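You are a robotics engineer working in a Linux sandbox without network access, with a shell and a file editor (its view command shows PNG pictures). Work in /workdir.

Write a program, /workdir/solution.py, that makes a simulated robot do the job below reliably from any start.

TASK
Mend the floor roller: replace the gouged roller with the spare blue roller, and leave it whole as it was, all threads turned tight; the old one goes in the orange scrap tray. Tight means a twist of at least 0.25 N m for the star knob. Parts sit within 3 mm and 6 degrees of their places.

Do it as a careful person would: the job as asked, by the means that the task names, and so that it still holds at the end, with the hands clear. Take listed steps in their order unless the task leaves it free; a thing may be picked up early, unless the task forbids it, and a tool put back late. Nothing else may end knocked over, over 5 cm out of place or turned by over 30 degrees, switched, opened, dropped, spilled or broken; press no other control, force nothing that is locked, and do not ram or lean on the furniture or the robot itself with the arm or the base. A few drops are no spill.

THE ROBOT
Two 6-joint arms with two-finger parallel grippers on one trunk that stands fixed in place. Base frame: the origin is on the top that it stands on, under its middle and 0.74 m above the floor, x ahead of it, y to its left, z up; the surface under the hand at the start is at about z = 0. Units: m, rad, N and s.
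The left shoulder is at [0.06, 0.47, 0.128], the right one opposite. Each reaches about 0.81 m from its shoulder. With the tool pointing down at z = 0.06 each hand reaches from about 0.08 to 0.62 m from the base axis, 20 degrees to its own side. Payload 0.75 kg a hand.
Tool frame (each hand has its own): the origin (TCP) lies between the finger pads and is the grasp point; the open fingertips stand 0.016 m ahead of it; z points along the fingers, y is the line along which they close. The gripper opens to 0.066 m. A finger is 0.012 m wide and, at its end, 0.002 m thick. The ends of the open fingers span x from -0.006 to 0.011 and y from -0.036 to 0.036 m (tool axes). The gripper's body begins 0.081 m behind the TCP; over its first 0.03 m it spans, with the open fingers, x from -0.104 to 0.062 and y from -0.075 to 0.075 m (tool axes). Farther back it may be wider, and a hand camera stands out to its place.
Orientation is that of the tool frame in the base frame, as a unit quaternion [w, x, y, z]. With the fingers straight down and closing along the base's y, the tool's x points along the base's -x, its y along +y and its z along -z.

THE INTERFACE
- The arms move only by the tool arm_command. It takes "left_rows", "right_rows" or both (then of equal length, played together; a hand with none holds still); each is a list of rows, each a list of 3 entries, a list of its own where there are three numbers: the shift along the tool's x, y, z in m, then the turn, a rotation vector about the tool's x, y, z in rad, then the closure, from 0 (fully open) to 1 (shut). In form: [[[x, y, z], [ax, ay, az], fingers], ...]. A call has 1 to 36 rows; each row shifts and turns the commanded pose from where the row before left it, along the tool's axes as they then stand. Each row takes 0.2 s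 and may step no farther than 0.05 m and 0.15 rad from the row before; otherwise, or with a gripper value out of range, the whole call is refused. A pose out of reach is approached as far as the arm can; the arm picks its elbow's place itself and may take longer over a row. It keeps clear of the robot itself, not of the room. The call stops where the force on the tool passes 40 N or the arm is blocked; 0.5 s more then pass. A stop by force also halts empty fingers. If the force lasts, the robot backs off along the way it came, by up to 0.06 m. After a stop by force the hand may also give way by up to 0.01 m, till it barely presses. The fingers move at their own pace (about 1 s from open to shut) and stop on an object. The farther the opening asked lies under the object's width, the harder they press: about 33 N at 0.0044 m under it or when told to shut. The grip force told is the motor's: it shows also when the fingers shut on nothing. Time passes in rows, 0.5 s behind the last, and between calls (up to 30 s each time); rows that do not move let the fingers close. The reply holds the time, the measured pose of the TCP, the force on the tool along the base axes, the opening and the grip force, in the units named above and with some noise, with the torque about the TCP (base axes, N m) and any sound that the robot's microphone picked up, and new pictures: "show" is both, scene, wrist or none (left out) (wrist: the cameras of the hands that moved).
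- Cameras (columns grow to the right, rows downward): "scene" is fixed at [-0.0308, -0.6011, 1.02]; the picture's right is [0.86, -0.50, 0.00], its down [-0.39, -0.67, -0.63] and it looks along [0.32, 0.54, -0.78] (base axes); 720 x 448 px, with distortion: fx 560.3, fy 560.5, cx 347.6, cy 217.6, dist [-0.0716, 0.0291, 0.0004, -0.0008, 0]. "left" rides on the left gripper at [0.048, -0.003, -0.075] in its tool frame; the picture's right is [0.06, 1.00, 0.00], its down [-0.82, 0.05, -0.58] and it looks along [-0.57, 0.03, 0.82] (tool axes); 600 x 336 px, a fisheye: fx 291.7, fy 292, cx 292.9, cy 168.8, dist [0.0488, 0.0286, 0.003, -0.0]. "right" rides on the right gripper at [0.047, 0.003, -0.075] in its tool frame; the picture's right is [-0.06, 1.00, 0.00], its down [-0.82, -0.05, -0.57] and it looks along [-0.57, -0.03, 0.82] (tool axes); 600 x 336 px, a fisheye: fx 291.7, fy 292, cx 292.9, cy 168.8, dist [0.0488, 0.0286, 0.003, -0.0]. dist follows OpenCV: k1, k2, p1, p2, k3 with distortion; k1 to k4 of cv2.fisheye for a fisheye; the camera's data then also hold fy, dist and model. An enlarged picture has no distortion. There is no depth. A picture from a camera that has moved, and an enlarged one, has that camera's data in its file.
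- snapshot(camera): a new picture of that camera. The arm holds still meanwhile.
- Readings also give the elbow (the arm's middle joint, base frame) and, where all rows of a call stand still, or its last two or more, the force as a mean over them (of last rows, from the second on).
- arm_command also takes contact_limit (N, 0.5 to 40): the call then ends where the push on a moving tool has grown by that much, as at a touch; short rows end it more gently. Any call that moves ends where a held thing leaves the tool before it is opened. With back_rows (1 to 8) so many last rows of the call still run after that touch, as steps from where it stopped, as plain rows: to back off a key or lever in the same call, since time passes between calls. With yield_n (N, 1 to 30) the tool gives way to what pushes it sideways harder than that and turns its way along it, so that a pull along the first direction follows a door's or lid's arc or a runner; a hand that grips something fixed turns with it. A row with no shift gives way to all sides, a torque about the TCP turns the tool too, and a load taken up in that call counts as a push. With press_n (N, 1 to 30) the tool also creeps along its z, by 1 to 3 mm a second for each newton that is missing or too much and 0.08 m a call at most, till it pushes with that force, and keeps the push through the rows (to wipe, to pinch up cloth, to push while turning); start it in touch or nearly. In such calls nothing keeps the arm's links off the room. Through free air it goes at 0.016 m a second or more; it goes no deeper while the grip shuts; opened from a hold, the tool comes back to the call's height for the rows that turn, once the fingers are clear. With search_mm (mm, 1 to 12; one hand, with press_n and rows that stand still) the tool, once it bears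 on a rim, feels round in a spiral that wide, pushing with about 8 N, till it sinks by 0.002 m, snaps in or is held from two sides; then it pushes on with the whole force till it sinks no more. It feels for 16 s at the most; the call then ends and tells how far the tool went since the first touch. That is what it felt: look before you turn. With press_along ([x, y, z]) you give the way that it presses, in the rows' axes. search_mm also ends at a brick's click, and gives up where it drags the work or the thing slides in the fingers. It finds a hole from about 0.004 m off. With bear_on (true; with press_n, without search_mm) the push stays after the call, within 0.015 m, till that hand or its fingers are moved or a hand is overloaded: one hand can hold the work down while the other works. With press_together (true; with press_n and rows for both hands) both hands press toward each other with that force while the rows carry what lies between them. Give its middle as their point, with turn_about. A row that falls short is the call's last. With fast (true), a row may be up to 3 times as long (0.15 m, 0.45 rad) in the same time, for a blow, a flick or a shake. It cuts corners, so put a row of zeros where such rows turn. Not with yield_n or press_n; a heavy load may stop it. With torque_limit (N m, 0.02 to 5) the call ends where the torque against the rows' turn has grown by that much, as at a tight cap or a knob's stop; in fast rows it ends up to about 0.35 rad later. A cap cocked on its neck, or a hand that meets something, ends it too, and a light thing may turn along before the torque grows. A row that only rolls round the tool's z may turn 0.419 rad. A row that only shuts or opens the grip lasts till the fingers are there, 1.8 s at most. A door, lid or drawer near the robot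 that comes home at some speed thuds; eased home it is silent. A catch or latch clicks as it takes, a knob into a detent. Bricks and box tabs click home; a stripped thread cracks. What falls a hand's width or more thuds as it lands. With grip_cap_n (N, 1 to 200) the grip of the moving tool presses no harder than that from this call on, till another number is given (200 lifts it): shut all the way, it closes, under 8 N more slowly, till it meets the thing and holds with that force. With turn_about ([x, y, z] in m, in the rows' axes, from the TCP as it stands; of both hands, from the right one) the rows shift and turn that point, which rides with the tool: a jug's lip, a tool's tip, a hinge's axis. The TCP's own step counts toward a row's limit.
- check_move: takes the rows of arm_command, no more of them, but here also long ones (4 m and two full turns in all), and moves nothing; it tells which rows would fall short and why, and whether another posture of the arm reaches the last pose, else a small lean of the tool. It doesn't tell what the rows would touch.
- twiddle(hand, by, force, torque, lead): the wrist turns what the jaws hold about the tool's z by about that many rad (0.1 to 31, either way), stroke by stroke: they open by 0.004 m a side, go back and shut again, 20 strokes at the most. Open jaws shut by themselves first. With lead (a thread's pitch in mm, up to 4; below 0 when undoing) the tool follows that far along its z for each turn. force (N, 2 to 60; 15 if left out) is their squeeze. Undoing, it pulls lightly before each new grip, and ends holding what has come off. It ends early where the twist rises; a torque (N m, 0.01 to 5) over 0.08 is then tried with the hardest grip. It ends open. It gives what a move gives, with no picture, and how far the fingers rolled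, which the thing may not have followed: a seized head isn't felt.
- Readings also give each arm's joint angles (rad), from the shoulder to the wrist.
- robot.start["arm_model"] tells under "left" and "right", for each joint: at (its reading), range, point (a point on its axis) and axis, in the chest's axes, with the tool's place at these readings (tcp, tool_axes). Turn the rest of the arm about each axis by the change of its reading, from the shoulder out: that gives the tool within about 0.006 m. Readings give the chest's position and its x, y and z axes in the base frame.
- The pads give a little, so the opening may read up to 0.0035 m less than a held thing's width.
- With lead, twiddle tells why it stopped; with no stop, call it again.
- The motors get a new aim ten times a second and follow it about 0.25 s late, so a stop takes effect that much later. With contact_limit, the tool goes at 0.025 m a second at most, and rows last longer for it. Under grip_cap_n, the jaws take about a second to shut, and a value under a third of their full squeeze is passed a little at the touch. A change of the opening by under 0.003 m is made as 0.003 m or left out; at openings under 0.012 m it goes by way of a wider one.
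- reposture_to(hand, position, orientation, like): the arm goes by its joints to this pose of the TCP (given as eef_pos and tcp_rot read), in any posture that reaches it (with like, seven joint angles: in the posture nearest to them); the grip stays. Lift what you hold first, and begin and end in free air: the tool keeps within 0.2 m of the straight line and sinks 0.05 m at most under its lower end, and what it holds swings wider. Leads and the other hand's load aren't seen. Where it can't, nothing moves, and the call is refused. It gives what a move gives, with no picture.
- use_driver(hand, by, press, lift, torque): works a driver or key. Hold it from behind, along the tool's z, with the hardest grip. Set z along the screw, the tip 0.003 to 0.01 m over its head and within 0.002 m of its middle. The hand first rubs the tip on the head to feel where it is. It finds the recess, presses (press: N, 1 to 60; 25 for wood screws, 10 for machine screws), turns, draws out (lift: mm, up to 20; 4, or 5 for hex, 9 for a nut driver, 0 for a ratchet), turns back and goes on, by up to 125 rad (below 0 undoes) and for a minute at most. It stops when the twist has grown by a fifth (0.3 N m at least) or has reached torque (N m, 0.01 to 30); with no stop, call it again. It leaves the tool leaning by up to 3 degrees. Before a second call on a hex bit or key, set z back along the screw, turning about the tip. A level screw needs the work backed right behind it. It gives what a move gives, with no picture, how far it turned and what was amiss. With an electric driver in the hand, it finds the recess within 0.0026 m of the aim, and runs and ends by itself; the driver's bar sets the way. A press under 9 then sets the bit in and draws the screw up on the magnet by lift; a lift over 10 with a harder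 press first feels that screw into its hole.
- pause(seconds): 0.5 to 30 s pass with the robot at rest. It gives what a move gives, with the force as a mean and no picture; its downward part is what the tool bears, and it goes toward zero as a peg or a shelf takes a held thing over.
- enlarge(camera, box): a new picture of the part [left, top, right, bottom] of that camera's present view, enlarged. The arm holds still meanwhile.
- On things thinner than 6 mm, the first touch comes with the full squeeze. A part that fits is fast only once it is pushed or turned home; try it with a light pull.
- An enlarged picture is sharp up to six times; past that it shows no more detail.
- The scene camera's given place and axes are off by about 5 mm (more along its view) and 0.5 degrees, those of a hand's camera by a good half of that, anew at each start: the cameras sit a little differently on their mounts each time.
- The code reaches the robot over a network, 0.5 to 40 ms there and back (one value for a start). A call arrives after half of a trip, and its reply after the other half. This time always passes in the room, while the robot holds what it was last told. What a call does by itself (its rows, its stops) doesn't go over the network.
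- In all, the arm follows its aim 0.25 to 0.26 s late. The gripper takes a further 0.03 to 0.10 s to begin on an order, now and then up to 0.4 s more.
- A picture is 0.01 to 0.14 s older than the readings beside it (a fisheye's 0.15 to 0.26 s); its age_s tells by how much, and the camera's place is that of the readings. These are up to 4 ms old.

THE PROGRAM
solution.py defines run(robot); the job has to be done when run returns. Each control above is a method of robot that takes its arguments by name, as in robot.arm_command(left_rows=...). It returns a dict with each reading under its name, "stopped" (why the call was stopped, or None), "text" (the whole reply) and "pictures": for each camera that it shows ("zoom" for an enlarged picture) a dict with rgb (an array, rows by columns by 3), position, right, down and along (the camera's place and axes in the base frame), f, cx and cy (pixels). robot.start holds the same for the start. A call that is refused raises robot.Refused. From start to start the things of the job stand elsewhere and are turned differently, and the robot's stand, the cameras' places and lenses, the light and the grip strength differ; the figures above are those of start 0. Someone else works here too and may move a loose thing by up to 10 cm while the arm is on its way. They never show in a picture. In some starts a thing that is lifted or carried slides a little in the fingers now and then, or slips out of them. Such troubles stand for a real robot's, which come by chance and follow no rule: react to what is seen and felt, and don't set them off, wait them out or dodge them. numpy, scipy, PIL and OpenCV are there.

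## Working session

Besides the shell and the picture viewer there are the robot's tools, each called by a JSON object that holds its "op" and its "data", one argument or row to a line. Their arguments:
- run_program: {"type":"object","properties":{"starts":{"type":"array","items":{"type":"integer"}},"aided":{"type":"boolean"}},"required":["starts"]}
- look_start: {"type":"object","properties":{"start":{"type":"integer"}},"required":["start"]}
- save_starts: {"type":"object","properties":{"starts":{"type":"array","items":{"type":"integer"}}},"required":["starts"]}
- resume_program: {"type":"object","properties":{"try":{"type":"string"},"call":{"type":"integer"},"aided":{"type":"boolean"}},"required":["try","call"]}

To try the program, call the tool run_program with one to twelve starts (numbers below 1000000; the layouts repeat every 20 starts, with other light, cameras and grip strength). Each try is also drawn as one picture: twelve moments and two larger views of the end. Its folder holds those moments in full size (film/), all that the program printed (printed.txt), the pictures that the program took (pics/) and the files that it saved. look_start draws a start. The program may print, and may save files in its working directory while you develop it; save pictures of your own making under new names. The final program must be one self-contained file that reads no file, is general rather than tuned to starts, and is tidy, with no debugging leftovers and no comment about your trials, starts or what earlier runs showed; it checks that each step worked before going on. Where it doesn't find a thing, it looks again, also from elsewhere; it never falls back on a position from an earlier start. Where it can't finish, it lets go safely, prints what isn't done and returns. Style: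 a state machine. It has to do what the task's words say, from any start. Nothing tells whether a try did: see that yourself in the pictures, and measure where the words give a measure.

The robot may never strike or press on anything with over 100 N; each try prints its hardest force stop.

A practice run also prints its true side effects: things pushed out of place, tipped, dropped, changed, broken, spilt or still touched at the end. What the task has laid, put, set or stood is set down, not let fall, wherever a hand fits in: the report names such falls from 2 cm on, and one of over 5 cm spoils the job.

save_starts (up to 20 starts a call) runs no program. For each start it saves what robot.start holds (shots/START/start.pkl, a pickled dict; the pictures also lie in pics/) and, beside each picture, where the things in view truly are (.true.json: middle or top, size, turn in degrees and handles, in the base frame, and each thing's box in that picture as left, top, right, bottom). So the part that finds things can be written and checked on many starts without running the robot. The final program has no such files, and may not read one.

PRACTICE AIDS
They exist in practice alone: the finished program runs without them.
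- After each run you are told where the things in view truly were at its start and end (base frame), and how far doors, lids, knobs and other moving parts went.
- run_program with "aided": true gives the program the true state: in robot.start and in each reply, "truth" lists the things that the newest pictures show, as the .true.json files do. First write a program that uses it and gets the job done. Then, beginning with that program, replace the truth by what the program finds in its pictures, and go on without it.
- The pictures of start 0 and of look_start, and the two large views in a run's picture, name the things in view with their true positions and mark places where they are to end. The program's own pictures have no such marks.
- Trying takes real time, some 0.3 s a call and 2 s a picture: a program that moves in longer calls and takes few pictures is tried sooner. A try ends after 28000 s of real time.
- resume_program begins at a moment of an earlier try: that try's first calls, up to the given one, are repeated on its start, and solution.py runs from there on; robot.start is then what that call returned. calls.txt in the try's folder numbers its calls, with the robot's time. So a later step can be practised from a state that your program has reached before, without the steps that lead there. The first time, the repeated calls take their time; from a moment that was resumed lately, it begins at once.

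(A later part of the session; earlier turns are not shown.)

```bash
cd /workdir && cat src/a_geometry.py src/b_vision.py src/c_kinematics.py src/d_shapes.py
```

```text
import contextlib
import dataclasses
import functools
import itertools
import math
import operator

import cv2
import numpy as np
from scipy.optimize import least_squares
from scipy.spatial import ConvexHull
from scipy.spatial.transform import Rotation

MM = 0.001
DEG = math.pi / 180
UP = np.array([0.0, 0.0, 1.0])
FIRST, SCORE = operator.itemgetter(0), operator.attrgetter('score')


# ---------------------------------------------------------------- poses (4 x 4 matrices)

def pose(position=(0, 0, 0), rotation=None):
    out = np.eye(4)
    out[:3, 3] = position
    if rotation is not None:
        out[:3, :3] = rotation
    return out


def spin(vector):
    return cv2.Rodrigues(np.asarray(vector, float))[0]


def spin_vector(rotation):
    return Rotation.from_matrix(rotation).as_rotvec()


def placed(x, y, z=0.0, yaw=0.0):
    return pose((x, y, z), spin(UP * yaw))


def inverse(frame):
    return pose(-frame[:3, :3].T @ frame[:3, 3], frame[:3, :3].T)


def carry(frame, points):
    return np.asarray(points, float) @ frame[:3, :3].T + frame[:3, 3]


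def nudge(twist):
    """The pose of a small shift and turn, given as six numbers."""
    return pose(twist[:3], spin(twist[3:]))


def difference(a, b):
    """The twist that leads from pose a to pose b, in a's axes."""
    step = inverse(a) @ b
    return np.concatenate([step[:3, 3], spin_vector(step[:3, :3])])


def skew(v):
    return np.array([[0, -v[2], v[1]], [v[2], 0, -v[0]], [-v[1], v[0], 0]])


def adjoint(frame):
    """Takes a twist given in a frame's own axes to the axes that the frame is given in."""
    out = np.zeros((6, 6))
    out[:3, :3] = out[3:, 3:] = frame[:3, :3]
    out[:3, 3:] = skew(frame[:3, 3]) @ frame[:3, :3]
    return out


def spread(shift, turn, about=(0, 0, 0)):
    """Covariance of a twist from the standard deviations of its shift and of its turn about a point."""
    root = adjoint(pose(about)) * np.concatenate([np.broadcast_to(shift, 3), np.broadcast_to(turn, 3)])
    return root @ root.T


def shifted(frame, shift):
    return pose(frame[:3, 3] + shift, frame[:3, :3])


def wrap(angle, period=2 * math.pi):
    return (angle + period / 2) % period - period / 2


def yaw_of(frame):
    return math.atan2(frame[1, 0], frame[0, 0])


def unit(v):
    return v / np.maximum(np.linalg.norm(v, axis=-1, keepdims=True), 1e-12)


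# ---------------------------------------------------------------- pictures

# How a material differs from what lies round it, as weights on log(red, green, blue).
CONTRAST = {'blue': (-0.7, 0.0, 0.7), 'unblue': (0.7, 0.0, -0.7), 'bright': (0.5, 0.5, 0.5),
            'dark': (-0.8, -0.5, -0.2), 'orange': (0.8, 0.2, -0.5), 'any': None}
LOOKS = list(CONTRAST)


class View:
    """A picture with its lens."""

    def __init__(self, picture):
        self.rgb = np.asarray(picture['rgb'])
        self.size = np.array(self.rgb.shape[1::-1])
        self.told = pose(picture['position'],
                         Rotation.from_matrix(np.column_stack([picture[k] for k in ('right', 'down', 'along')])).as_matrix())
        self.focal = np.array([picture['f'], picture.get('fy', picture['f'])])
        self.centre = np.array([picture['cx'], picture['cy']])
        self.fisheye = picture.get('model') == 'fisheye'
        self.lens = np.asarray(picture.get('dist', np.zeros(5)), float)
        smooth = cv2.GaussianBlur(self.rgb.astype(np.float32), (0, 0), 0.9)
        self.log = np.log(smooth + 0.25 * float(np.median(smooth)) + 6)

    def project(self, points):
        """Pixels of points given in the camera's axes."""
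        k = self.lens
        off = np.hypot(points[..., 0], points[..., 1]) + 1e-9
        if self.fisheye:
            a = np.minimum(np.arctan2(off, points[..., 2]), 1.6)
            radius = a * (1 + k[0] * a ** 2 + k[1] * a ** 4 + k[2] * a ** 6 + k[3] * a ** 8)
        else:
            a = off / np.maximum(points[..., 2], 1e-4)
            near = np.minimum(a, 1.2)
            radius = a * (1 + k[0] * near ** 2 + k[1] * near ** 4)
        return self.centre + self.focal * points[..., :2] * (radius / off)[..., None]

    def rays(self, pixels):
        """Directions, in the camera's axes, of pixels."""
        flat = (np.asarray(pixels, float) - self.centre) / self.focal
        angles = np.linspace(0, 1.45, 600)
        along = np.column_stack([np.sin(angles), 0 * angles, np.cos(angles)])
        table = (self.project(along)[:, 0] - self.centre[0]) / self.focal[0]
        a = np.interp(np.linalg.norm(flat, axis=-1), table, angles)[..., None]
        return np.concatenate([unit(flat) * np.sin(a), np.cos(a)], axis=-1)

    def inside(self, pixels, margin=3):
        return np.all((pixels >= margin) & (pixels <= self.size - 1 - margin), axis=-1)

    def sample(self, pixels):
        """Log colours at pixels."""
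        flat = pixels.reshape(len(pixels), -1, 2).astype(np.float32)
        out = cv2.remap(self.log, flat, None, cv2.INTER_LINEAR, borderMode=cv2.BORDER_REPLICATE)
        return out.reshape(pixels.shape[:-1] + (3,))


def contrast(step, look):
    """How well a change of colour (inner less outer side) suits a material's edge."""
    weights = CONTRAST[look]
    if weights is None:
        grey = step.mean(axis=-1, keepdims=True)
        return np.linalg.norm(step - 0.6 * grey, axis=-1) * 1.2
    return np.maximum(step @ np.array(weights, np.float32), 0)


# ---------------------------------------------------------------- shapes

class Solid:
    """A convex solid. It hides what lies behind it; with a look, its edges are sought in pictures."""

    def __init__(self, corners, look=None, creases=False):
        self.corners = np.asarray(corners, float)
        self.look, self.creases = look, creases
        hull = ConvexHull(self.corners)
        self.planes = np.unique(hull.equations.round(6), axis=0)
        self.middle = self.corners.mean(axis=0)
        self.radius = np.linalg.norm(self.corners - self.middle, axis=1).max()
        face, side = np.nonzero(hull.neighbors > np.arange(len(hull.simplices))[:, None])
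        ends = np.column_stack([hull.simplices[face, (side + 1) % 3], hull.simplices[face, (side + 2) % 3]])
        normals = np.stack([hull.equations[face, :3], hull.equations[hull.neighbors[face, side], :3]], axis=1)
        bend = np.sum(normals[:, 0] * normals[:, 1], axis=1)
        real = bend < 0.99999
        self.ends, self.normals, self.sharp = self.corners[ends[real]], normals[real], bend[real] < 0.3

    def edges(self, eye):
        """Its visible edges: their ends, the way out of the solid, and their look."""
        front = np.einsum('nij,nj->ni', self.normals, eye - self.ends[:, 0]) > 0
        outline = front[:, 0] != front[:, 1]
        found = [(self.ends[outline], self.normals[outline].sum(axis=1), self.look)]
        if self.creases:
            crease = front.all(axis=1) & self.sharp
            found.append((self.ends[crease], self.normals[crease, 0] - self.normals[crease, 1], 'any'))
        return found

    def hides(self, eye, points, grow=-0.2 * MM):
        way = points - eye
        reach = np.clip(way @ (self.middle - eye) / np.sum(way * way, axis=1), 0, 1)
        near = np.linalg.norm(eye + way * reach[:, None] - self.middle, axis=1) < self.radius + abs(grow)
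        hidden = np.zeros(len(points), bool)
        if near.any():
            rate = way[near] @ self.planes[:, :3].T
            rate[np.abs(rate) < 1e-12] = 1e-12
            cross = (grow - self.planes[:, 3] - self.planes[:, :3] @ eye) / rate
            enter = np.where(rate < 0, cross, 0).max(axis=1)
            leave = np.where(rate > 0, cross, 1).min(axis=1)
            hidden[near] = enter < np.minimum(leave, 1)
        return hidden


class Mark:
    """A closed line on an upper face, such as the rim of a hole; its look is that of its inner side."""

    def __init__(self, points, look):
        self.corners = np.asarray(points, float)
        self.look = look
        self.ends = np.stack([self.corners, np.roll(self.corners, -1, axis=0)], axis=1)

    def edges(self, eye):
        count = len(self.ends) if eye[2] > self.corners[0, 2] else 0
        outward = self.ends.mean(axis=1) - self.corners.mean(axis=0)
        return [(self.ends[:count], unit(outward[:count]), self.look)]

    def hides(self, eye, points, grow=0.0):
        return np.zeros(len(points), bool)


def ring(radius, z, x=0.0, y=0.0, count=40):
    a = np.linspace(0, 2 * math.pi, count, endpoint=False)
    return np.column_stack([x + radius * np.cos(a), y + radius * np.sin(a), np.full(count, z)])


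def cylinder(radius, low, high, chamfer=0.0, x=0.0, count=40):
    rings = [(radius, low + chamfer), (radius, high - chamfer)]
    if chamfer:
        rings += [(radius - chamfer, low), (radius - chamfer, high)]
    return np.vstack([ring(r, z, x, 0.0, count) for r, z in rings])


def block(xs, ys, zs):
    return np.array([[x, y, z] for x in xs for y in ys for z in zs])


# ---------------------------------------------------------------- fitting a shape to a picture

class Outline:
    """Points along the edges of a shape that a camera should see, with the shape at `frame` in its axes.

    `others` lists (shape, frame in the camera's axes, margin) for what else may hide it."""

    def __init__(self, view, shape, frame, others=(), spacing=5.0):
        eye = inverse(frame)[:3, 3]
        found = [(ends, out, look, index) for index, solid in enumerate(shape) if solid.look
                 for ends, out, look in solid.edges(eye) if len(ends)]
        ends, out = (np.concatenate([f[k] for f in found]) for k in (0, 1))
        look = np.concatenate([np.full(len(f[0]), LOOKS.index(f[2])) for f in found])
        owner = np.concatenate([np.full(len(f[0]), f[3]) for f in found])
        pieces = np.ceil(np.linalg.norm(ends[:, 1] - ends[:, 0], axis=1) / (6 * MM)).astype(int)
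        edge = np.repeat(np.arange(len(ends)), pieces)
        part = np.arange(len(edge)) - np.repeat(np.cumsum(pieces) - pieces, pieces)
        step = (ends[edge, 1] - ends[edge, 0]) / pieces[edge, None]
        begin = ends[edge, 0] + step * part[:, None]
        a, b = view.project(carry(frame, begin)), view.project(carry(frame, begin + step))
        length = np.linalg.norm(b - a, axis=1) * (view.inside(a, -40) & view.inside(b, -40))
        total = np.cumsum(length)
        at = np.arange(spacing / 2, total[-1], spacing)
        pick = np.searchsorted(total, at)
        points = begin[pick] + step[pick] * (1 - (total[pick] - at) / length[pick])[:, None]
        edge = edge[pick]
        seen = carry(frame, points)
        keep = view.inside(view.project(seen))
        for index, solid in enumerate(shape):
            test = keep & (owner[edge] != index)
            keep[test] = ~solid.hides(eye, points[test])
        for other, where, margin in others:
            back = inverse(where)
            for solid in other:
                keep[keep] = ~solid.hides(back[:3, 3], carry(back, seen[keep]), margin)
        self.view, self.points, edge = view, points[keep], edge[keep]
        self.along, self.out = unit(ends[edge, 1] - ends[edge, 0]), out[edge]
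        self.look, self.owner = look[edge], owner[edge]

    def lay(self, frame):
        """Pixels, outward normals and the pixels' derivatives by a twist of the shape."""
        seen, tiny = carry(frame, self.points), 1e-5
        pixels = self.view.project(seen)
        by_shift = np.stack([(self.view.project(seen + tiny * axis) - pixels) / tiny for axis in frame[:3, :3].T], axis=2)
        tangent = unit(np.einsum('nij,nj->ni', by_shift, self.along))
        normals = np.column_stack([-tangent[:, 1], tangent[:, 0]])
        normals *= np.where(np.einsum('ni,nij,nj->n', normals, by_shift, self.out) < 0, -1, 1)[:, None]
        return pixels, normals, np.concatenate([by_shift, np.cross(self.points[:, None], by_shift)], axis=2)

    def match(self, pixels, normals, width):
        """For each point, the offset of the likeliest edge across it, and that edge's strength (0 to 1)."""
        offsets = np.arange(-math.ceil(2.5 * width) - 2, math.ceil(2.5 * width) + 3)
        tangent = np.column_stack([normals[:, 1], -normals[:, 0]])
        line = pixels[:, None] + normals[:, None] * offsets[:, None]
        colours = sum(self.view.sample(line + tangent[:, None] * t) for t in (-2.0, 0.0, 2.0)) / 3
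        steps, offsets = colours[:, :-2] - colours[:, 2:], offsets[1:-1]
        answer = np.zeros(steps.shape[:2])
        for index in np.unique(self.look):
            answer[self.look == index] = contrast(steps[self.look == index], LOOKS[index])
        left, mid, right = answer[:, :-2], answer[:, 1:-1], answer[:, 2:]
        strength = mid ** 2 / (mid ** 2 + 0.07 ** 2) * ((mid >= left) & (mid > right))
        place = offsets[1:-1] + np.clip(0.5 * (left - right) / np.minimum(left + right - 2 * mid, -1e-6), -0.5, 0.5)
        best = np.argmax(strength * np.sqrt(mid) * np.exp(-0.5 * (place / width) ** 2), axis=1)
        rows = np.arange(len(best))
        return place[rows, best], strength[rows, best]


class Fit:
    """Where a shape was found: its frame in the camera's axes, the information (inverse covariance) of a twist of
    it, and the share of its outline that lies on edges."""

    def __init__(self, frame, information=np.zeros((6, 6)), score=0.0, count=0):
        self.frame, self.information, self.score, self.count = frame, information, score, count


def refine(view, shape, frame, prior, covariance, others=(), widths=(4, 3, 2, 1.5, 1.2, 1.2)):
    """Pulls the shape's outline from `frame` onto the picture's edges, held loosely to the prior."""
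    stiffness = np.linalg.inv(covariance)
    for turn, width in enumerate(widths):
        if turn % 2 == 0:
            outline = Outline(view, shape, frame, others)
            count = len(outline.points)
            if count < 12:
                return Fit(frame)
        pixels, normals, slopes = outline.lay(frame)
        offset, strength = outline.match(pixels, normals, width)
        rows = np.einsum('ni,nij->nj', normals, slopes)
        pull, step = difference(frame, prior), np.zeros(6)
        for _ in range(4):
            weight = strength / (1 + ((offset - rows @ step) / (0.6 * width)) ** 2) ** 2
            information = (rows.T * weight) @ rows * min(1.0, 80 / count) / 0.6 ** 2
            step = np.linalg.solve(information + stiffness,
                                   (rows.T * weight) @ offset * min(1.0, 80 / count) / 0.6 ** 2 + stiffness @ pull)
        frame = frame @ nudge(step)
    score = float(np.mean(strength * np.exp(-0.5 * ((offset - rows @ step) / 1.2) ** 2)))
    return Fit(frame, information, score, count)


def edge_maps(view, looks, reach):
    """Edge strength by look and direction (16 of them), smeared over `reach` pixels, at half size."""
    small = cv2.resize(view.log, None, fx=0.5, fy=0.5, interpolation=cv2.INTER_AREA)
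    dx, dy = (cv2.Sobel(small, cv2.CV_32F, *order, scale=0.25) for order in ((1, 0), (0, 1)))
    size = max(1, round(reach / 2))
    disc = cv2.getStructuringElement(cv2.MORPH_ELLIPSE, (2 * size + 1,) * 2)
    maps = np.zeros((len(LOOKS), 16) + small.shape[:2], np.float32)
    for index in looks:
        answers = np.stack([contrast(-dx * math.cos(a) - dy * math.sin(a), LOOKS[index])
                            for a in np.arange(16) * math.pi / 8])
        answers *= (answers / (answers.max(axis=0) + 1e-6)) ** 8
        for direction, answer in enumerate(answers):
            strength = (answer ** 2 / (answer ** 2 + 0.12 ** 2)).astype(np.float32)
            maps[index, direction] = cv2.GaussianBlur(cv2.dilate(strength, disc), (0, 0), 0.7 * size)
    return maps


def locate(view, shape, prior, covariance, others=()):
    """Finds a shape whose frame in the camera's axes is known as roughly as `covariance` says."""
    outline = Outline(view, shape, prior, others)
    if len(outline.points) < 12:
        return Fit(prior)
    slopes = outline.lay(prior)[2]
    blur = math.sqrt(np.mean(np.einsum('nij,jk,nik->n', slopes, covariance, slopes)))
    guesses = [prior]
    if blur > 3:
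        outline = Outline(view, shape, prior, others, spacing=5.0 * max(1, len(outline.points) / 160))
        pixels, normals, slopes = outline.lay(prior)
        direction = np.round(np.arctan2(normals[:, 1], normals[:, 0]) * 8 / math.pi).astype(int) % 16
        maps = edge_maps(view, np.unique(outline.look), np.clip(blur / 8, 2, 5))
        slopes, root = slopes.reshape(-1, 6).astype(np.float32), np.linalg.cholesky(covariance)
        chance = np.random.default_rng(0)

        def rate(draws):
            moved = ((pixels.astype(np.float32).ravel() + (draws @ root.T).astype(np.float32) @ slopes.T) / 2).astype(int)
            u, v = np.clip(moved[:, 0::2], 0, maps.shape[3] - 1), np.clip(moved[:, 1::2], 0, maps.shape[2] - 1)
            return maps[outline.look, direction, v, u].mean(axis=1) - 0.002 * np.sum(draws ** 2, axis=1)

        draws = chance.normal(size=(int(np.clip(150 * blur, 1000, 8000)), 6)) * 1.2
        draws = draws[np.argsort(-rate(draws))[:16]]
        for scale in np.geomspace(0.5, min(0.1, 2 / blur), 7):
            trials = draws[:, None] + chance.normal(size=(len(draws), 80, 6)) * scale
            trials[:, 0] = draws
            marks = rate(trials.reshape(-1, 6)).reshape(len(draws), -1)
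            draws = trials[np.arange(len(draws)), marks.argmax(axis=1)]
        twists = []
        for twist in draws[np.argsort(-marks.max(axis=1))] @ root.T:
            if len(twists) < 3 and all(np.abs(slopes @ (twist - t)).mean() > 2 for t in twists):
                twists.append(twist)
        guesses += [prior @ nudge(twist) for twist in twists]
    fits = [refine(view, shape, guess, prior, covariance, others) for guess in guesses]
    return max(fits, key=SCORE)


# ---------------------------------------------------------------- the arm's joints

class Chain:
    """An arm's six joints: base turn, shoulder, elbow, forearm roll, wrist bend, hand roll."""

    def __init__(self, start, name):
        model = start['arm_model'][name]
        point = np.array(model['point']) + start['chest position']
        self.side = 1 if point[1, 1] > 0 else -1
        self.shoulder = point[1]
        self.limits = np.array(model['range'])[[0, 1, 3, 4, 5, 6]]
        self.upper = float(np.linalg.norm(point[3] - point[1]))
        self.fore = float(np.linalg.norm(point[5] - point[3]))
        self.hand = float(np.linalg.norm(np.array(model['tcp']) + start['chest position'] - point[5]))
        self.crook = math.acos((point[3, 2] - point[1, 2]) / self.upper) * self._leaning(point, model) - model['at'][1]

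    @staticmethod
    def _leaning(point, model):
        return np.sign(np.cross(model['axis'][1], UP) @ (point[3] - point[1]))

    def frames(self, q):
        """Tool pose, and a point on and the direction of each joint's axis."""
        def about_y(a):
            return np.array([[math.cos(a), 0, math.sin(a)], [0, 1, 0], [-math.sin(a), 0, math.cos(a)]])

        def about_z(a):
            return np.array([[math.cos(a), -math.sin(a), 0], [math.sin(a), math.cos(a), 0], [0, 0, 1]])

        turn = about_z(-self.side * q[0])
        elbow = self.shoulder + self.upper * (turn @ about_y(q[1] + self.crook))[:, 2]
        forearm = turn @ about_y(q[1] + q[2]) @ about_z(-self.side * q[3])
        wrist = elbow + self.fore * forearm[:, 2]
        tool = forearm @ about_y(q[4]) @ about_z(-self.side * q[5])
        points = np.array([self.shoulder, self.shoulder, elbow, wrist, wrist, wrist])
        axes = np.array([-self.side * UP, turn[:, 1], turn[:, 1], -self.side * forearm[:, 2], forearm[:, 1],
                         -self.side * tool[:, 2]])
        return pose(wrist + self.hand * tool[:, 2], tool), points, axes

    def forward(self, q):
        return self.frames(q)[0]

    def jacobian(self, q):
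        """Twist of the tool, in its own axes, by each joint."""
        tool, points, axes = self.frames(q)
        return np.vstack([(np.cross(axes, tool[:3, 3] - points) @ tool[:3, :3]).T, (axes @ tool[:3, :3]).T])

    def solve(self, tool, near=None):
        """Joint angles with the elbow up and the wrist bent forward; None where the pose is too far off."""
        way = tool[:3, 3] - self.hand * tool[:3, 2] - self.shoulder
        span = np.linalg.norm(way)
        if not 0.05 < span < self.upper + self.fore:
            return None
        base = -self.side * math.atan2(way[1], way[0])
        lift = math.acos((self.upper ** 2 + span ** 2 - self.fore ** 2) / (2 * self.upper * span))
        bend = math.pi - math.acos((self.upper ** 2 + self.fore ** 2 - span ** 2) / (2 * self.upper * self.fore))
        q = np.array([base, math.acos(way[2] / span) - lift - self.crook, bend + self.crook, 0, 0, 0])
        rest = self.forward(q)[:3, :3].T @ tool[:3, :3]
        q[3] = -self.side * math.atan2(rest[1, 2], rest[0, 2])
        q[4] = math.acos(np.clip(rest[2, 2], -1, 1))
        q[5] = -self.side * math.atan2(rest[2, 1], -rest[2, 0])
        if near is not None:
            q[3::2] = near[3::2] + wrap(q[3::2] - near[3::2])
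        return q

    def room(self, q):
        """How far (rad) a posture is from the joints' ends and from a nearly straight elbow or wrist."""
        return min((q - self.limits[:, 0]).min(), (self.limits[:, 1] - q).min(), q[2] - self.crook - 0.25, q[4] - 0.1)


# ---------------------------------------------------------------- the shapes of the work (m)

def knob_ring(z, inset=0.0):
    a = np.linspace(0, 2 * math.pi, 48, endpoint=False)
    radius = 0.0188 + 0.0012 * np.cos(6 * a) - inset
    return np.column_stack([radius * np.cos(a), radius * np.sin(a), np.full(48, z)])


def lying(points, z):
    """Turns an upright cylinder so that it lies along x at height z."""
    return points[:, ::-1] + [0, 0, z]


def moved(shape, frame, seen=True):
    """A copy of a shape at another place; one that is not seen only hides."""
    return [Solid(carry(frame, s.corners), s.look if seen else None, s.creases) if isinstance(s, Solid)
            else Mark(carry(frame, s.corners), s.look if seen else None) for s in shape]


PIN_X, BOARD_TOP, POST_TOP, PIN_TOP, STUD_TOP = 0.042, 0.0116, 0.211, 0.221, 0.230
THREAD_TOP = 0.2267    # the knob's underside where its thread begins to bite
TRAY, TRAY_FLOOR, TRAY_RIM = (-0.075, 0.075, 0.06, 0.0), 0.004, 0.03

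# Loose parts have their origin under the middle of the hole that takes the axle.
ROLLER = [Solid(cylinder(0.025, 0, 0.058, 0.002), 'blue'), Mark(ring(0.0068, 0.058, count=24), 'dark')]
SPACER = [Solid(cylinder(0.019, 0, 0.008, 0.0005), 'bright'), Mark(ring(0.0068, 0.008, count=24), 'any')]
PLATE = [Solid(block((-0.016, 0.058), (-0.016, 0.016), (0, 0.008)), 'any', True),
         Mark(ring(0.0046, 0.008, 0.0, count=24), 'any'), Mark(ring(0.0046, 0.008, PIN_X, count=24), 'any')]
KNOB = [Solid(np.vstack([knob_ring(0.0114, 0.0027), knob_ring(0.0141), knob_ring(0.0253), knob_ring(0.028, 0.0027)]), 'any'),
        Solid(cylinder(0.0097, 0, 0.014, count=24), 'any')]

# The roller's frame in its wooden jig: origin on the table under the axle, x along the handle.
FRAME = [Solid(block((-0.045, 0.2), (-0.05, 0.05), (0, BOARD_TOP)), 'bright', True),
         Solid(block((-0.028, 0.05), (-0.029, 0.029), (0.011, 0.019))),
         Solid(block((0.038, 0.075), (-0.03, 0.03), (0.011, 0.052))),
         Solid(block((0.1597, 0.1803), (-0.029, 0.029), (0.011, 0.104))),
         Solid(block((0.16, 0.18), (0.0115, 0.03), (0.011, 0.1284)), 'bright', True),
         Solid(block((0.16, 0.18), (-0.03, -0.0115), (0.011, 0.1284)), 'bright', True),
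         Solid(lying(cylinder(0.011, 0.05, 0.22, count=24), 0.115), 'any'),
         Solid(lying(cylinder(0.018, 0.2, 0.315, count=16), 0.115)),
         Solid(block((0.034, 0.0577), (-0.0157, 0.0157), (0.012, POST_TOP)), 'any', True),
         Solid(cylinder(0.004, 0.21, PIN_TOP, 0.001, PIN_X, 24), 'any'),
         Solid(cylinder(0.006, 0.02, POST_TOP, 0.001, count=24), 'any'),
         Solid(cylinder(0.004, 0.209, STUD_TOP, 0.001, count=24), 'any'),
         Solid(cylinder(0.025, 0.02, 0.078, 0.002), 'blue'),
         Solid(cylinder(0.019, 0.078, 0.086, 0.0005), 'bright')]


def finger_shape(opening):
    """The two fingers in the tool's axes: the pointed ends, and the thick roots that only hide."""
    end = np.vstack([block((0.0086, -0.0011), (0, 0.0027), (0.016,)), block((0.0196, -0.0213), (0.0056, 0.0276), (-0.04,))])
    root = np.array([[x, y, z] for y in (0.003, 0.05)
                     for x, z in ((0.023, -0.03), (0.032, -0.045), (0.032, -0.07), (-0.03, -0.07), (-0.019, -0.035))])
    return [Solid((corners + [0, opening / 2, 0]) * [1, side, 1], look)
            for side in (1, -1) for corners, look in ((end, 'any'), (root, None))]
```

```bash
cd /workdir && cat src/e_arm.py src/f_table.py
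```

```text
# ---------------------------------------------------------------- an arm

OPEN = 0.066


class Setback(Exception):
    """A step did not work out; the job is taken up again from a fresh look."""


def tool_axes(heading, tilt):
    """The tool leaning by `tilt` from straight down toward `heading`, with its camera on the upper side."""
    z = np.array([math.sin(tilt) * math.cos(heading), math.sin(tilt) * math.sin(heading), -math.cos(tilt)])
    y = np.array([math.sin(heading), -math.cos(heading), 0.0])
    return np.column_stack([np.cross(y, z), y, z])


def line(a, b, step, turn=0.1, about=(0, 0, 0)):
    """Poses from a (left out) to b, along which the tool's point `about` goes straight."""
    begin, end = carry(a, about), carry(b, about)
    twist = spin_vector(a[:3, :3].T @ b[:3, :3])
    count = max(1, math.ceil(max(np.linalg.norm(end - begin) / step, np.linalg.norm(twist) / turn)))
    return [pose(begin + (end - begin) * s, a[:3, :3] @ spin(twist * s)) @ pose(-np.asarray(about, float))
            for s in np.arange(1, count + 1) / count]


class Friction:
    """The lead that each joint's aim needs, against the joint's sag and past its friction. Both grow with the
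    weight that the joint bears; a Kalman filter for each joint refines the figures."""

    # For each joint, in mrad: sag, sag by the arm's lever, sag by a roller's lever, friction, friction by the lever.
    USUAL = np.array([[0.0, 0, 0, 2.6, 0], [1.1, -50, -4, 2.6, 30], [1.9, -36, -8, 1.5, 22],
                      [0.0, -41, -15, 2.6, 0], [0.0, -16, -20, 3.4, 0], [0.0, 0, 0, 2.9, 0]])
    DOUBT = np.array([1.5, 5, 4, 1.0, 4])
    SCATTER = (2.5, 3.0, 4.5, 4.0, 4.0, 5.0)
    SHARES = np.array([[0, 0, 0], [0.25, 0.55, 0.2], [0, 0.75, 0.25], [0, 0, 1], [0, 0, 1], [0, 0, 0]])

    def __init__(self, chain):
        self.chain = chain
        self.figures = self.USUAL.copy()
        self.covariance = np.tile(np.diag(self.DOUBT ** 2), (6, 1, 1))

    def terms(self, q, way, laden):
        tool, points, axes = self.chain.frames(q)
        weights = np.array([points[2], points[3], tool[:3, 3]])
        levers = np.cross(weights - points[:, None], axes[:, None]) @ UP
        lever = np.sum(levers * self.SHARES, axis=1)
        return np.column_stack([np.ones(6), lever, laden * levers[:, 2], way, way * np.abs(lever)])

    def lead(self, q, way, laden):
        return np.sum(self.terms(q, np.broadcast_to(way, 6), laden) * self.figures, axis=1) * 1e-3

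    def learn(self, q, way, laden, lead):
        surprises = np.clip((lead - self.lead(q, way, laden)) * 1e3, -10, 10)
        for joint, terms in enumerate(self.terms(q, way, laden)):
            if way[joint]:
                covariance = self.covariance[joint]
                covariance[0, 0] += 0.2
                gain = covariance @ terms / (terms @ covariance @ terms + self.SCATTER[joint] ** 2)
                self.figures[joint] += gain * surprises[joint]
                covariance -= np.outer(gain, terms @ covariance)


class Arm:
    """Drives one arm to true poses, allowing for the errors of its readings and for the friction of its joints.

    `errors` holds the joints' zero errors, their passing play, and a twist of the camera on its mount."""

    PLAY = np.array([0.08, 0.1, 0.1, 0.2, 0.15, 0.2]) * DEG

    def __init__(self, robot, name):
        self.robot, self.name = robot, name
        self.chain = Chain(robot.start, name)
        self.take(robot.start)
        self.command = self.read.copy()
        self.aim = self.q.copy()
        self.friction, self.way, self.in_step = Friction(self.chain), np.zeros(6), False
        self.width = OPEN
        self.load, self.hold = None, None
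        self.lens = View(robot.start['pictures'][name])
        self.told_mount = inverse(self.read) @ self.lens.told
        self.errors = np.zeros(18)
        self.seen_at = self.q.copy()

    def take(self, reply):
        w, x, y, z = reply[self.name + '_tcp_rot']
        self.read = pose(reply[self.name + '_eef_pos'], Rotation.from_quat([x, y, z, w]).as_matrix())
        q = np.array(reply[self.name + '_joint angles'])[[0, 1, 3, 4, 5, 6]]
        weight = np.array([10.0, 10, 10, 1, 1, 1])
        slopes = self.chain.jacobian(q) * weight[:, None]
        miss = difference(self.chain.forward(q), self.read) * weight
        self.q = q + np.linalg.solve(slopes.T @ slopes + np.eye(6), slopes.T @ miss)
        self.opening = reply[self.name + '_opening']
        self.squeeze = reply[self.name + '_gripper_force']
        self.force = np.array(reply[self.name + '_contact_force'])
        self.moment = np.array(reply[self.name + '_moment'])
        self.reply = reply

    @property
    def offsets(self):
        return self.errors[:6] + self.errors[6:12]

    @property
    def tool(self):
        return self.chain.forward(self.q + self.offsets)

    @property
    def mount(self):
        return self.told_mount @ nudge(self.errors[12:])

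    @property
    def camera(self):
        return self.tool @ self.mount

    @property
    def laden(self):
        return bool(self.load) and self.load.kind.shape is ROLLER

    def posture(self, tool, near=None):
        """The joint readings at which the tool truly has this pose."""
        q = self.chain.solve(tool, near)
        return None if q is None else q - self.offsets

    def play(self, aims, rest=0, **options):
        """Sends joint aims as rows, where a number in their place sets the fingers' opening."""
        rows, still = [], [0.0, 0.0, 0.0]
        for aim in aims:
            if np.isscalar(aim):
                self.width = float(np.clip(aim, 0, OPEN))
                rows.append([still, still, 1 - self.width / OPEN])
                continue
            for target in line(self.command, self.chain.forward(aim), 0.045, 0.4 if options.get('fast') else 0.145):
                step = difference(self.command, target).round(4)
                rows.append([step[:3].tolist(), step[3:].tolist(), 1 - self.width / OPEN])
                self.command = self.command @ nudge(step)
            self.aim = aim
        rows += [[still, still, 1 - self.width / OPEN]] * rest
        self.in_step &= not options.get('fast')
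        for first in range(0, len(rows), 36):
            self.take(self.robot.arm_command(**{self.name + '_rows': rows[first:first + 36]}, **options))
            if self.reply['stopped'] or 'out of reach' in self.reply['text']:
                self.aim, self.command, self.in_step = self.q.copy(), self.read.copy(), False
                return self.reply['stopped'] or 'out of reach'
        return None

    def reposture(self, q):
        """Goes to a posture by the robot's own means, which leaves the commanded pose exactly known."""
        aim = q + self.friction.lead(q, 0, self.laden)
        command = self.chain.forward(aim)
        x, y, z, w = Rotation.from_matrix(command[:3, :3]).as_quat()
        self.take(self.robot.reposture_to(hand=self.name, position=command[:3, 3].tolist(), orientation=[w, x, y, z],
                                          like=np.insert(aim, 2, 0).tolist()))
        self.in_step = not self.reply['stopped']
        self.aim, self.command = (aim, command) if self.in_step else (self.q.copy(), self.read.copy())

    def get_in_step(self):
        """Stops and fast rows leave the commanded pose unsure; this settles it anew where the arm stands."""
        with contextlib.suppress(self.robot.Refused):
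            self.reposture(self.q)

    def drive(self, postures, rest=0, **options):
        """Goes through postures, with each joint's aim ahead of it by the lead that overcomes its friction."""
        aims, last, lead = [], self.q, self.aim - self.q
        self.way = np.zeros(6)
        for q in postures:
            if not np.isscalar(q):
                going = np.abs(q - last) > 0.0006
                self.way = np.where(going, np.sign(q - last), self.way)
                last = np.where(going, q, last)
                back, forth = (self.friction.lead(last, way, self.laden) for way in (-1, 1))
                lead = np.where(going, np.where(self.way > 0, forth, back), np.clip(lead, back, forth))
            aims.append(q if np.isscalar(q) else last + lead)
        return self.play(aims, rest, **options)

    def postures(self, poses):
        """Postures for tool poses; finger openings among them are passed on."""
        out, last = [], self.q
        for item in poses:
            if not np.isscalar(item):
                item = last = self.posture(item, last)
                if last is None or self.chain.room(last) < 0.02:
                    raise Setback('a pose is out of the %s arm\'s reach' % self.name)
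            out.append(item)
        return out

    def follow(self, postures, rest=0, free=True, **options):
        """Drives through postures where nothing should stop the arm; in `free` air, it learns the joints' friction."""
        stopped = self.drive(postures, rest, **options)
        if stopped:
            raise Setback('the %s arm was stopped: %s' % (self.name, stopped))
        if free and self.in_step:
            self.friction.learn(self.q, self.way, self.laden, self.aim - self.q)

    def move(self, target, step=0.02, turn=0.1, rest=0, free=True, **options):
        """Moves the tool straight to a pose."""
        self.follow(self.postures(line(self.tool, target, step, turn)), rest, free, **options)

    def settle(self, target, within=1.1 * MM, point=(0, 0, 0), tries=3, free=True):
        """Corrects the pose in small steps until the tool's `point` is where the target has it."""
        for _ in range(tries):
            miss = difference(self.tool @ pose(point), target @ pose(point))
            askew = np.linalg.norm(miss[3:]) > 0.6 * DEG
            if np.linalg.norm(miss[:3]) < within and not askew:
                break
            slopes = adjoint(pose(-np.asarray(point, float))) @ self.chain.jacobian(self.q + self.offsets)
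            weight = np.array([1, 1, 1, 0.1, 0.1, 0.1])
            best = None
            for joints in ([0, 1, 2, 3, 4, 5],) if askew else ([0], [1], [2], [0, 1], [0, 2], [1, 2], [0, 1, 2]):
                weight[3:] = 0.1 if askew else 0.0
                step = np.zeros(6)
                rows = slopes[:, joints] * weight[:, None]
                step[joints] = np.linalg.solve(rows.T @ rows + 1e-5 * np.eye(len(joints)), rows.T @ (miss * weight))
                cost = np.linalg.norm((miss - slopes @ step) * weight) + 0.15 * MM * len(joints)
                if best is None or cost < best[0]:
                    best = cost, step
            self.follow([self.q + best[1]], free=free)

    def grip(self, width, **options):
        """Sets the fingers' opening."""
        self.play([width], **options)


# ---------------------------------------------------------------- what is known of arms and jig

class Calibration:
    """A Kalman filter over both arms' errors and the jig's place (x, y, z, yaw)."""

    ZERO_ERRORS = np.array([1.0, 0.6, 0.7, 2.5, 2.0, 2.0]) * DEG

    def __init__(self, arms):
        self.arms = arms
        self.place = np.zeros(4)
        arm = np.concatenate([self.ZERO_ERRORS, Arm.PLAY, [2.2 * MM] * 3, [0.2 * DEG] * 3])
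        self.covariance = np.diag(np.concatenate([arm, arm, [0.02, 0.02, 1 * MM, 5 * DEG]]) ** 2)

    @property
    def jig(self):
        return placed(*self.place)

    def state(self):
        return np.concatenate([arm.errors for arm in self.arms] + [self.place])

    def adopt(self, state):
        self.arms[0].errors, self.arms[1].errors, self.place = np.split(state.copy(), [18, 36])

    def age(self, arm):
        """The joints' play changes as the arm moves."""
        keep = math.exp(-0.05 - np.linalg.norm(arm.q - arm.seen_at) / 0.6)
        part = np.arange(6, 12) + 18 * self.arms.index(arm)
        arm.errors[6:12] *= keep
        self.covariance[part] *= keep
        self.covariance[:, part] *= keep
        self.covariance[part, part] += (1 - keep ** 2) * Arm.PLAY ** 2
        arm.seen_at = arm.q.copy()

    def slopes(self, predict):
        """A predicted frame, and its twist by each number of the state."""
        state, frame, out = self.state(), predict(), np.zeros((6, 40))
        for index in range(40):
            self.adopt(state + 1e-6 * (np.arange(40) == index))
            out[:, index] = difference(frame, predict()) / 1e-6
        self.adopt(state)
        return frame, out

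    def expect(self, predict):
        frame, slopes = self.slopes(predict)
        return frame, slopes @ self.covariance @ slopes.T

    def update(self, arm, predict, fit, floor):
        """Takes a fit in; where that belies what was known, the arm's joints are doubted anew."""
        noise = np.linalg.inv(fit.information + np.eye(6)) + floor
        before, joints = self.state(), np.arange(6) + 18 * self.arms.index(arm)
        frame, slopes = self.slopes(predict)
        surprise = difference(frame, fit.frame)
        for share in (0.03, 0.1, 0.3, 1):
            if surprise @ np.linalg.solve(slopes @ self.covariance @ slopes.T + noise, surprise) > 40:
                self.covariance[joints, joints] += (share * self.ZERO_ERRORS) ** 2
        for _ in range(3):
            frame, slopes = self.slopes(predict)
            gain = self.covariance @ slopes.T @ np.linalg.inv(slopes @ self.covariance @ slopes.T + noise)
            self.adopt(before + gain @ (difference(frame, fit.frame) + slopes @ (self.state() - before)))
        self.covariance -= gain @ slopes @ self.covariance
        self.covariance = (self.covariance + self.covariance.T) / 2


# ---------------------------------------------------------------- the table from above

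CELL = 0.005
GRID = np.stack(np.meshgrid(np.arange(-0.2, 0.7, CELL), np.arange(-0.7, 0.7, CELL), indexing='ij'), axis=-1)
MIDDLE = (np.abs(GRID[..., 0] - 0.2) < 0.25) & (np.abs(GRID[..., 1]) < 0.35)


def cell_of(points):
    index = np.round((np.asarray(points)[..., :2] - GRID[0, 0]) / CELL).astype(int)
    return tuple(np.moveaxis(np.clip(index, 0, np.array(GRID.shape[:2]) - 1), -1, 0))


def footprint(outline, frame, margin=0.0, cells=GRID):
    """The cells under an outline: a rounded rectangle, given as least x, greatest x, half width and radius."""
    x, y = np.moveaxis((cells - frame[:2, 3]) @ spin(UP * yaw_of(frame))[:2, :2], -1, 0)
    low, high, half, radius = outline
    return np.hypot(x - np.clip(x, low, high), y - np.clip(y, -half, half)) <= radius + margin + 1e-6


def stamp(outline, yaw=0.0, margin=0.0):
    return footprint(outline, placed(0, 0, 0, yaw), margin, np.moveaxis(np.mgrid[-22:23, -22:23], 0, -1) * CELL)


def mean_under(layer, kernel):
    return cv2.filter2D(layer.astype(np.float32), -1, (kernel / kernel.sum()).astype(np.float32),
                        borderType=cv2.BORDER_CONSTANT)


def peaks(score, floor, apart):
    """Places of the highest scores above a floor, the best first."""
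    score = score.copy()
    while score.max() > floor:
        place = GRID[np.unravel_index(score.argmax(), score.shape)]
        yield place
        score[np.linalg.norm(GRID - place, axis=-1) < apart] = floor


class Overview:
    """A picture whose pixels are sorted by material. `covers` lists (shape, frame in the camera's axes, margin)
    for what rides with the camera; `camera` is a function that gives the camera's pose."""

    def __init__(self, view, camera, covers=()):
        self.view, self.camera = view, camera
        pixels = np.stack(np.meshgrid(*(np.arange(0, n, 4) for n in view.size)), axis=-1)
        far = view.rays(pixels).reshape(-1, 3) * 0.3
        clear = np.ones(len(far), bool)
        for shape, frame, margin in covers:
            back = inverse(frame)
            for solid in shape:
                clear &= ~solid.hides(back[:3, 3], carry(back, far), margin)
        self.clear = cv2.resize(clear.reshape(pixels.shape[:2]).astype(np.uint8), tuple(view.size.tolist()))
        where, seen = self.pixels(0.0)
        table = np.median(view.log[where][seen & MIDDLE], axis=0) if (seen & MIDDLE).any() else 0.0
        red, green, blue = np.moveaxis(view.log - table, -1, 0)
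        self.masks = {'bare': (np.abs(red - blue) < 0.2) & (np.abs(red - green) < 0.1) & (green > -0.6) & (green < 0.3),
                      'blue': (blue - red > 0.75) & (blue - green > 0.35),
                      'orange': (red - blue > 0.4) & (red - green > 0.15),
                      'grey': np.abs(blue - red - 0.6) < 0.4}

    def pixels(self, points):
        """The pixels of points, or of the grid's cells at a height, and which of them are in sight."""
        if np.isscalar(points):
            points = np.concatenate([GRID, np.full(GRID.shape[:2] + (1,), points)], axis=-1)
        local = carry(inverse(self.camera()), points)
        u, v = np.moveaxis(np.round(self.view.project(local)).astype(int), -1, 0)
        where = np.clip(v, 0, self.view.size[1] - 1), np.clip(u, 0, self.view.size[0] - 1)
        return where, (where[0] == v) & (where[1] == u) & (local[..., 2] > 0.02) & (self.clear[where] > 0)

    def shows(self, material, points):
        """Which of the points, or of the grid's cells at a height, lie in line with the material."""
        where, seen = self.pixels(points)
        return self.masks[material][where] & seen

    def blocked(self, obstacles, height):
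        """The cells of the grid that, at this height, lie behind an obstacle."""
        eye = self.camera()[:3, 3]
        return np.any([obstacles.away[..., level][cell_of(GRID + (eye[:2] - GRID) * (z - height) / (eye[2] - height))] < 0.012
                       for level, z in enumerate(obstacles.LEVELS) if max(height + 0.005, 0.025) < z < eye[2]], axis=0)


def bare_table(views, height=0.0):
    return np.any([view.shows('bare', height) for view in views], axis=0)


def stack_likeness(view):
    """From -1 to 1, how much each cell looks like the foot of the column of rollers."""
    return np.min([mean_under(sum(view.shows('blue', z) * 1.0 - view.shows('bare', z) for z in heights) / 3,
                              stamp((0, 0, 0, 0.02))) for heights in ((0.025, 0.05, 0.075), (0.16, 0.185, 0.21))], axis=0)


def find_stacks(views):
    """Likely places of the column of rollers, by views whose aim may be off by some centimetres."""
    scores = [stack_likeness(view) for view in views]
    slack = stamp((0, 0, 0, 0.03)).astype(np.uint8)
    return list(peaks(sum(cv2.dilate(score, slack) + 0.2 * score for score in scores), 0.3, 0.07))[:3]


def find_tray(views):
    """The tray's frame, or None."""
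    orange = np.clip(sum(view.shows('orange', 0.02) * 1.0 - view.shows('bare', 0.02) for view in views), -1, 1)
    best = 0.35, None
    for yaw in np.arange(0, 180, 7.5) * DEG:
        score = mean_under(orange, stamp(TRAY, yaw))
        if score.max() > best[0]:
            best = score.max(), placed(*GRID[score > score.max() - 0.02].mean(axis=0), 0, yaw)
    return best[1]


def find_loose(views, kind, obstacles, free):
    """Likely places, on the `free` cells, of the middle of a loose part; the likeliest first."""
    height, score = kind.height * 0.55, 0
    inner, around = stamp((0, 0, 0, min(kind.radius, 0.03))), stamp((0, 0, 0, 0.07)) & ~stamp((0, 0, 0, 0.055))
    for view in views:
        in_sight = view.pixels(height)[1] & ~view.blocked(obstacles, height)
        shown = view.shows(kind.material, height) & in_sight
        score += np.maximum(mean_under(shown, inner) - 2 * mean_under(shown, around) / (mean_under(in_sight, around) + 0.01), 0)
        free = free & (mean_under(view.shows('bare', height), stamp((0, 0, 0, 0.025))) < 0.97)
    return list(itertools.islice(peaks(score * free, 0.15, 0.05), 4))


def relief(views):
    """How high each cell may be built up: to the first height at which some view sees the bare table past it."""
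    heights, closed = np.zeros(GRID.shape[:2]), np.ones(GRID.shape[:2], bool)
    for z in np.arange(0, 0.26, 0.03):
        closed &= ~bare_table(views, z)
        heights[closed] = z + 0.03
    return cv2.morphologyEx(heights, cv2.MORPH_OPEN, np.ones((3, 3), np.uint8))
```

```bash
cd /workdir && cat src/g_parts.py src/h_room.py
```

```text
# ---------------------------------------------------------------- the loose parts

def grasp_pose(heading, tilt, tool_point, part_point):
    """The tool's pose in a part's frame, with a point of the tool on a point of the part."""
    return pose(part_point, tool_axes(heading * DEG, tilt * DEG)) @ pose(-np.asarray(tool_point, float))


def turns(count):
    return [placed(0, 0, 0, 2 * math.pi * k / count) for k in range(count)]


@dataclasses.dataclass(eq=False)
class Kind:
    """A sort of part as it lies and is taken one way; its frame is level, on what bears it."""
    shape: list
    height: float
    outline: tuple        # seen from above, as `footprint` takes it
    width: float          # between the fingers
    opening: float        # of the fingers on their way to it
    standoff: float       # the hand's height over its grasp while it looks at it
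    grasps: list          # poses of the tool to take it by
    turns: list           # frames, in its own, that give the same body
    leeway: float = 0.0   # how far the hand's heading may be from the handle's while the part is on the axle
    rims: tuple = ()      # heights at which it may catch on its way down the axle
    peek: float = 0.0     # how far past the axle it is held for a look at that, which it would hide
    tipped: float = 0.0   # the angle by which it has fallen over
    then: 'Kind' = None   # how one that has fallen over is put down next
    penalty: float = 0.0  # what it costs to take it this way

    @property
    def middle(self):
        return np.array([(self.outline[0] + self.outline[1]) / 2, 0, self.height / 2])

    @property
    def radius(self):
        return math.hypot((self.outline[1] - self.outline[0]) / 2 + self.outline[3], self.outline[2])

    @property
    def material(self):
        return 'blue' if self.shape is ROLLER else 'grey'

    def corners(self):
        return np.vstack([solid.corners for solid in self.shape])

    def lie(self):
        """The pose of the shape in the frame."""
        turned = pose(rotation=spin((0, self.tipped * DEG, 0)))
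        x, _, z = carry(turned, self.corners).T
        return shifted(turned, (-(x.min() + x.max()) / 2, 0, -z.min())) if self.tipped else turned

    @property
    def righted(self):
        """The kind as which it is put down, with that kind's frame in this one's."""
        then = self.then or self
        return then, self.lie @ inverse(then.lie)


def fallen(then, tipped, count, pinch, depth):
    """A part that has fallen over. The hand takes it leaning one way, and sets it down leaning the other way."""
    kind = dataclasses.replace(then, tipped=tipped, then=then, turns=turns(count), standoff=0.06,
                               opening=min(then.width + 0.016, OPEN), rims=())
    x, y, z = carry(kind.lie, kind.corners).max(axis=0)
    kind.outline, kind.height = (-x, x, y, 0), z
    half = (tipped - then.tipped) / 2
    kind.grasps = [grasp_pose(heading, tilt - 8, (0.0035, 0, depth), carry(kind.lie, (0, 0, pinch)))
                   for heading, tilt in ((0, -half), (180, half))]
    return kind


KNOB_GRASP = grasp_pose(180, -22, (0, 0, 0), (0, 0, 0.0228))
ROLLERS = Kind(ROLLER, 0.058, (0, 0, 0, 0.025), 0.05, OPEN, 0.07,
               [grasp_pose(0, 50, (0.003, 0, 0.008), (0, 0, 0.045))], turns(36), 31 * DEG, (STUD_TOP, POST_TOP))
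SPACERS = Kind(SPACER, 0.008, (0, 0, 0, 0.019), 0.038, 0.046, 0.045,
               [grasp_pose(180, -20, (0.0055, 0, 0.016), (0, 0, 0.0023))], turns(36), 21 * DEG, (STUD_TOP, POST_TOP))
PLATES = Kind(PLATE, 0.008, (-0.016, 0.058, 0.016, 0), 0.032, 0.046, 0.055,
              [grasp_pose(0, 30, (-0.0011, 0, 0.016), (0.02, 0, 0.0015))],
              [np.eye(4), placed(PIN_X, 0, 0, math.pi)], 5 * DEG, (STUD_TOP, PIN_TOP), 0.05)
PLATES_FROM_ABOVE = dataclasses.replace(PLATES, then=PLATES, penalty=6.0, grasps=[
    grasp_pose(0, tilt, (x, 0, 0.016), (0.02, 0, 0.0015)) for tilt, x in ((-30, 0.0086), (-10, 0.0086), (10, -0.0011))])
KNOBS = Kind(KNOB, 0.028, (0, 0, 0, 0.02), 0.038, 0.05, 0.045, [KNOB_GRASP], turns(36), math.pi, (THREAD_TOP,))
KNOBS_ON_EDGE = fallen(KNOBS, 90, 1, 0.021, 0.01)
LYING_ROLLERS = fallen(ROLLERS, 90, 2, 0.043, 0.008)
ROLLERS_BY_ENDS = dataclasses.replace(LYING_ROLLERS, width=0.058, then=None, penalty=6.0, grasps=[
    grasp_pose(90, tilt, (0.003, 0, 0.006), (0, 0, 0.034)) for tilt in (-30, -10, 10, 30)])
KINDS = [ROLLERS, LYING_ROLLERS, ROLLERS_BY_ENDS, SPACERS, PLATES, PLATES_FROM_ABOVE,
         KNOBS, fallen(KNOBS, 54, 1, 0.021, 0.01), KNOBS_ON_EDGE, fallen(KNOBS_ON_EDGE, 180, 12, 0.019, 0.013)]


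@dataclasses.dataclass(eq=False)
class Part:
    name: str
    kind: Kind
    seat: float                 # the height of its underside on the axle
    where: str = 'axle'         # or 'table', 'tray', 'hand', 'unknown'
    frame: np.ndarray = None    # on the axle in the jig's axes, else in the base frame
    doubt: float = 0.012        # how far it may be from that frame
    handler: Arm = None         # the arm that put it there

    @property
    def kinds(self):
        """The ways it can lie, the upright one first."""
        return [kind for kind in KINDS if kind.shape is self.kind.shape]


# ---------------------------------------------------------------- keeping clear

def hand_balls(width):
    """Balls (x, y, z, radius) in the tool's axes that fill out the hand."""
    finger = [(0.004, 0.003, 0.008, 0.008), (0.001, 0.008, -0.012, 0.015), (0, 0.016, -0.04, 0.024), (0, 0.02, -0.065, 0.03)]
    balls = [(x, side * (width / 2 + y), z, radius) for x, y, z, radius in finger for side in (1, -1)]
    balls += [(0, y, -0.1, 0.03) for y in (-0.055, 0, 0.055)]
    return np.array(balls + [(0.048, 0, -0.082, 0.022), (-0.085, 0, -0.1, 0.028), (0, 0, -0.135, 0.045)])


def load_balls(kind, hold):
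    """The same for a part held at `hold` in the tool's axes."""
    low, high, half, radius = kind.outline
    size = max(half, radius)
    points = [(x, 0, z) for x in (low + half, high - half) for z in (min(size, kind.height) / 2, kind.height / 2)]
    return np.column_stack([carry(hold, points), np.full(len(points), size * 1.1)])


def arm_balls(arm, q, balls):
    """The hand's balls and those of the forearm in the base frame."""
    tool, points, _ = arm.chain.frames(q + arm.offsets)
    forearm = [np.append(points[3] + (points[2] - points[3]) * s, 0.042) for s in (0, 0.2, 0.4)]
    return np.vstack([np.column_stack([carry(tool, balls[:, :3]), balls[:, 3]]), forearm])


class Obstacles:
    """Distances to what stands on the table, from a map of heights."""

    LEVELS = np.arange(0.01, 0.4, 0.01)

    def __init__(self, heights):
        self.away = CELL * np.stack([cv2.distanceTransform((heights < z - 0.005).astype(np.uint8), cv2.DIST_L2, 5)
                                     for z in self.LEVELS], axis=-1)

    def gaps(self, balls):
        above = np.maximum(balls[..., 2:3] - self.LEVELS, 0)
        return np.hypot(self.away[cell_of(balls)], above).min(axis=-1) - balls[..., 3]


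def strain(arm, poses, balls, obstacles):
    """How awkward it is for an arm to work through these tool poses; infinite where it cannot."""
    worst = 0.0
    for tool in poses:
        q = arm.posture(tool)
        room = -1 if q is None else arm.chain.room(q)
        if room < 0.05 or (gaps := obstacles.gaps(arm_balls(arm, q, balls))).min() < -0.002:
            return math.inf
        crowding = np.linalg.norm(np.maximum(0.035 - gaps, 0), 6) / 0.017
        worst = max(worst, (max(0.35 - room, 0) / 0.2) ** 2 + crowding ** 3 + 0.1 * q[3] ** 2)
    return worst


def sweep(a, b, bow=np.zeros((2, 6))):
    """Postures from a to b, with all joints turning evenly but for a bow, given as the sizes of two sine waves."""
    count = max(1, math.ceil(np.max((np.abs(b - a) + [2, 4] @ np.abs(bow)) / [0.07, 0.07, 0.08, 0.12, 0.12, 0.12])))
    share = np.linspace(0, 1, count + 1)[:, None]
    return list(a + (b - a) * share + np.sin(share * [math.pi, 2 * math.pi]) @ bow)


def climb(arm, tool, height, pace=0.025):
    """Postures from a pose straight up to a height, as far as they are in reach."""
    out = []
    for step in [tool] + line(tool, shifted(tool, UP * max(height - tool[2, 3], 0)), pace):
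        q = arm.posture(step)
        if q is None or arm.chain.room(q) < (0.08 if out else 0.02):
            break
        if not out or np.abs(q - out[-1]).max() > 1e-4:
            out.append(q)
    return out


def route(arm, target, balls, obstacles):
    """Postures that lead straight up, over or round whatever is in the way, and straight down to the target."""
    def gaps_along(postures):
        clouds = np.array([arm_balls(arm, q, balls) for q in postures])
        return np.minimum(obstacles.gaps(clouds), clouds[..., 2] - clouds[..., 3])

    def crowding(postures):
        if min(map(arm.chain.room, postures[1:-1]), default=1) < min(0.08, *map(arm.chain.room, postures[::len(postures) - 1])):
            return math.inf
        return np.linalg.norm(np.maximum(0.025 - gaps_along(postures).min(axis=0), 0))

    best = math.inf, None, None
    for height in np.arange(0.0, 0.43, 0.03):
        up, down = climb(arm, arm.tool, height) or [arm.q], climb(arm, target, height)
        if not down:
            raise Setback('a pose is out of the %s arm\'s reach' % arm.name)
        cost = crowding(sweep(up[-1], down[-1]))
        if cost < best[0] - 0.002 or best[1] is None:
            best = cost, up, down
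        if cost <= 0.002:
            break
    (cost, up, down), bow, chance = best, np.zeros((2, 6)), np.random.default_rng(0)
    least = crowding([up[-1], down[-1]])
    for size in np.geomspace(0.4, 0.05, 300):
        if cost < least + 0.008:
            break
        trial = bow + chance.normal(size=(2, 6)) * (chance.random((2, 6)) < 0.4) * size * [[1], [0.4]]
        trial_cost = crowding(sweep(up[-1], down[-1], trial)) + 0.003 * np.linalg.norm(trial)
        if trial_cost < cost:
            cost, bow = trial_cost, trial
    across = sweep(up[-1], down[-1], bow)
    gaps = gaps_along(across)
    if np.any(gaps < np.minimum(gaps[[0, -1]].min(axis=0), 0) - 0.005):
        raise Setback('the %s arm has no clear way' % arm.name)
    return up[1:] + across[len(up) == 1:] + down[::-1] * (len(down) > 1)
```

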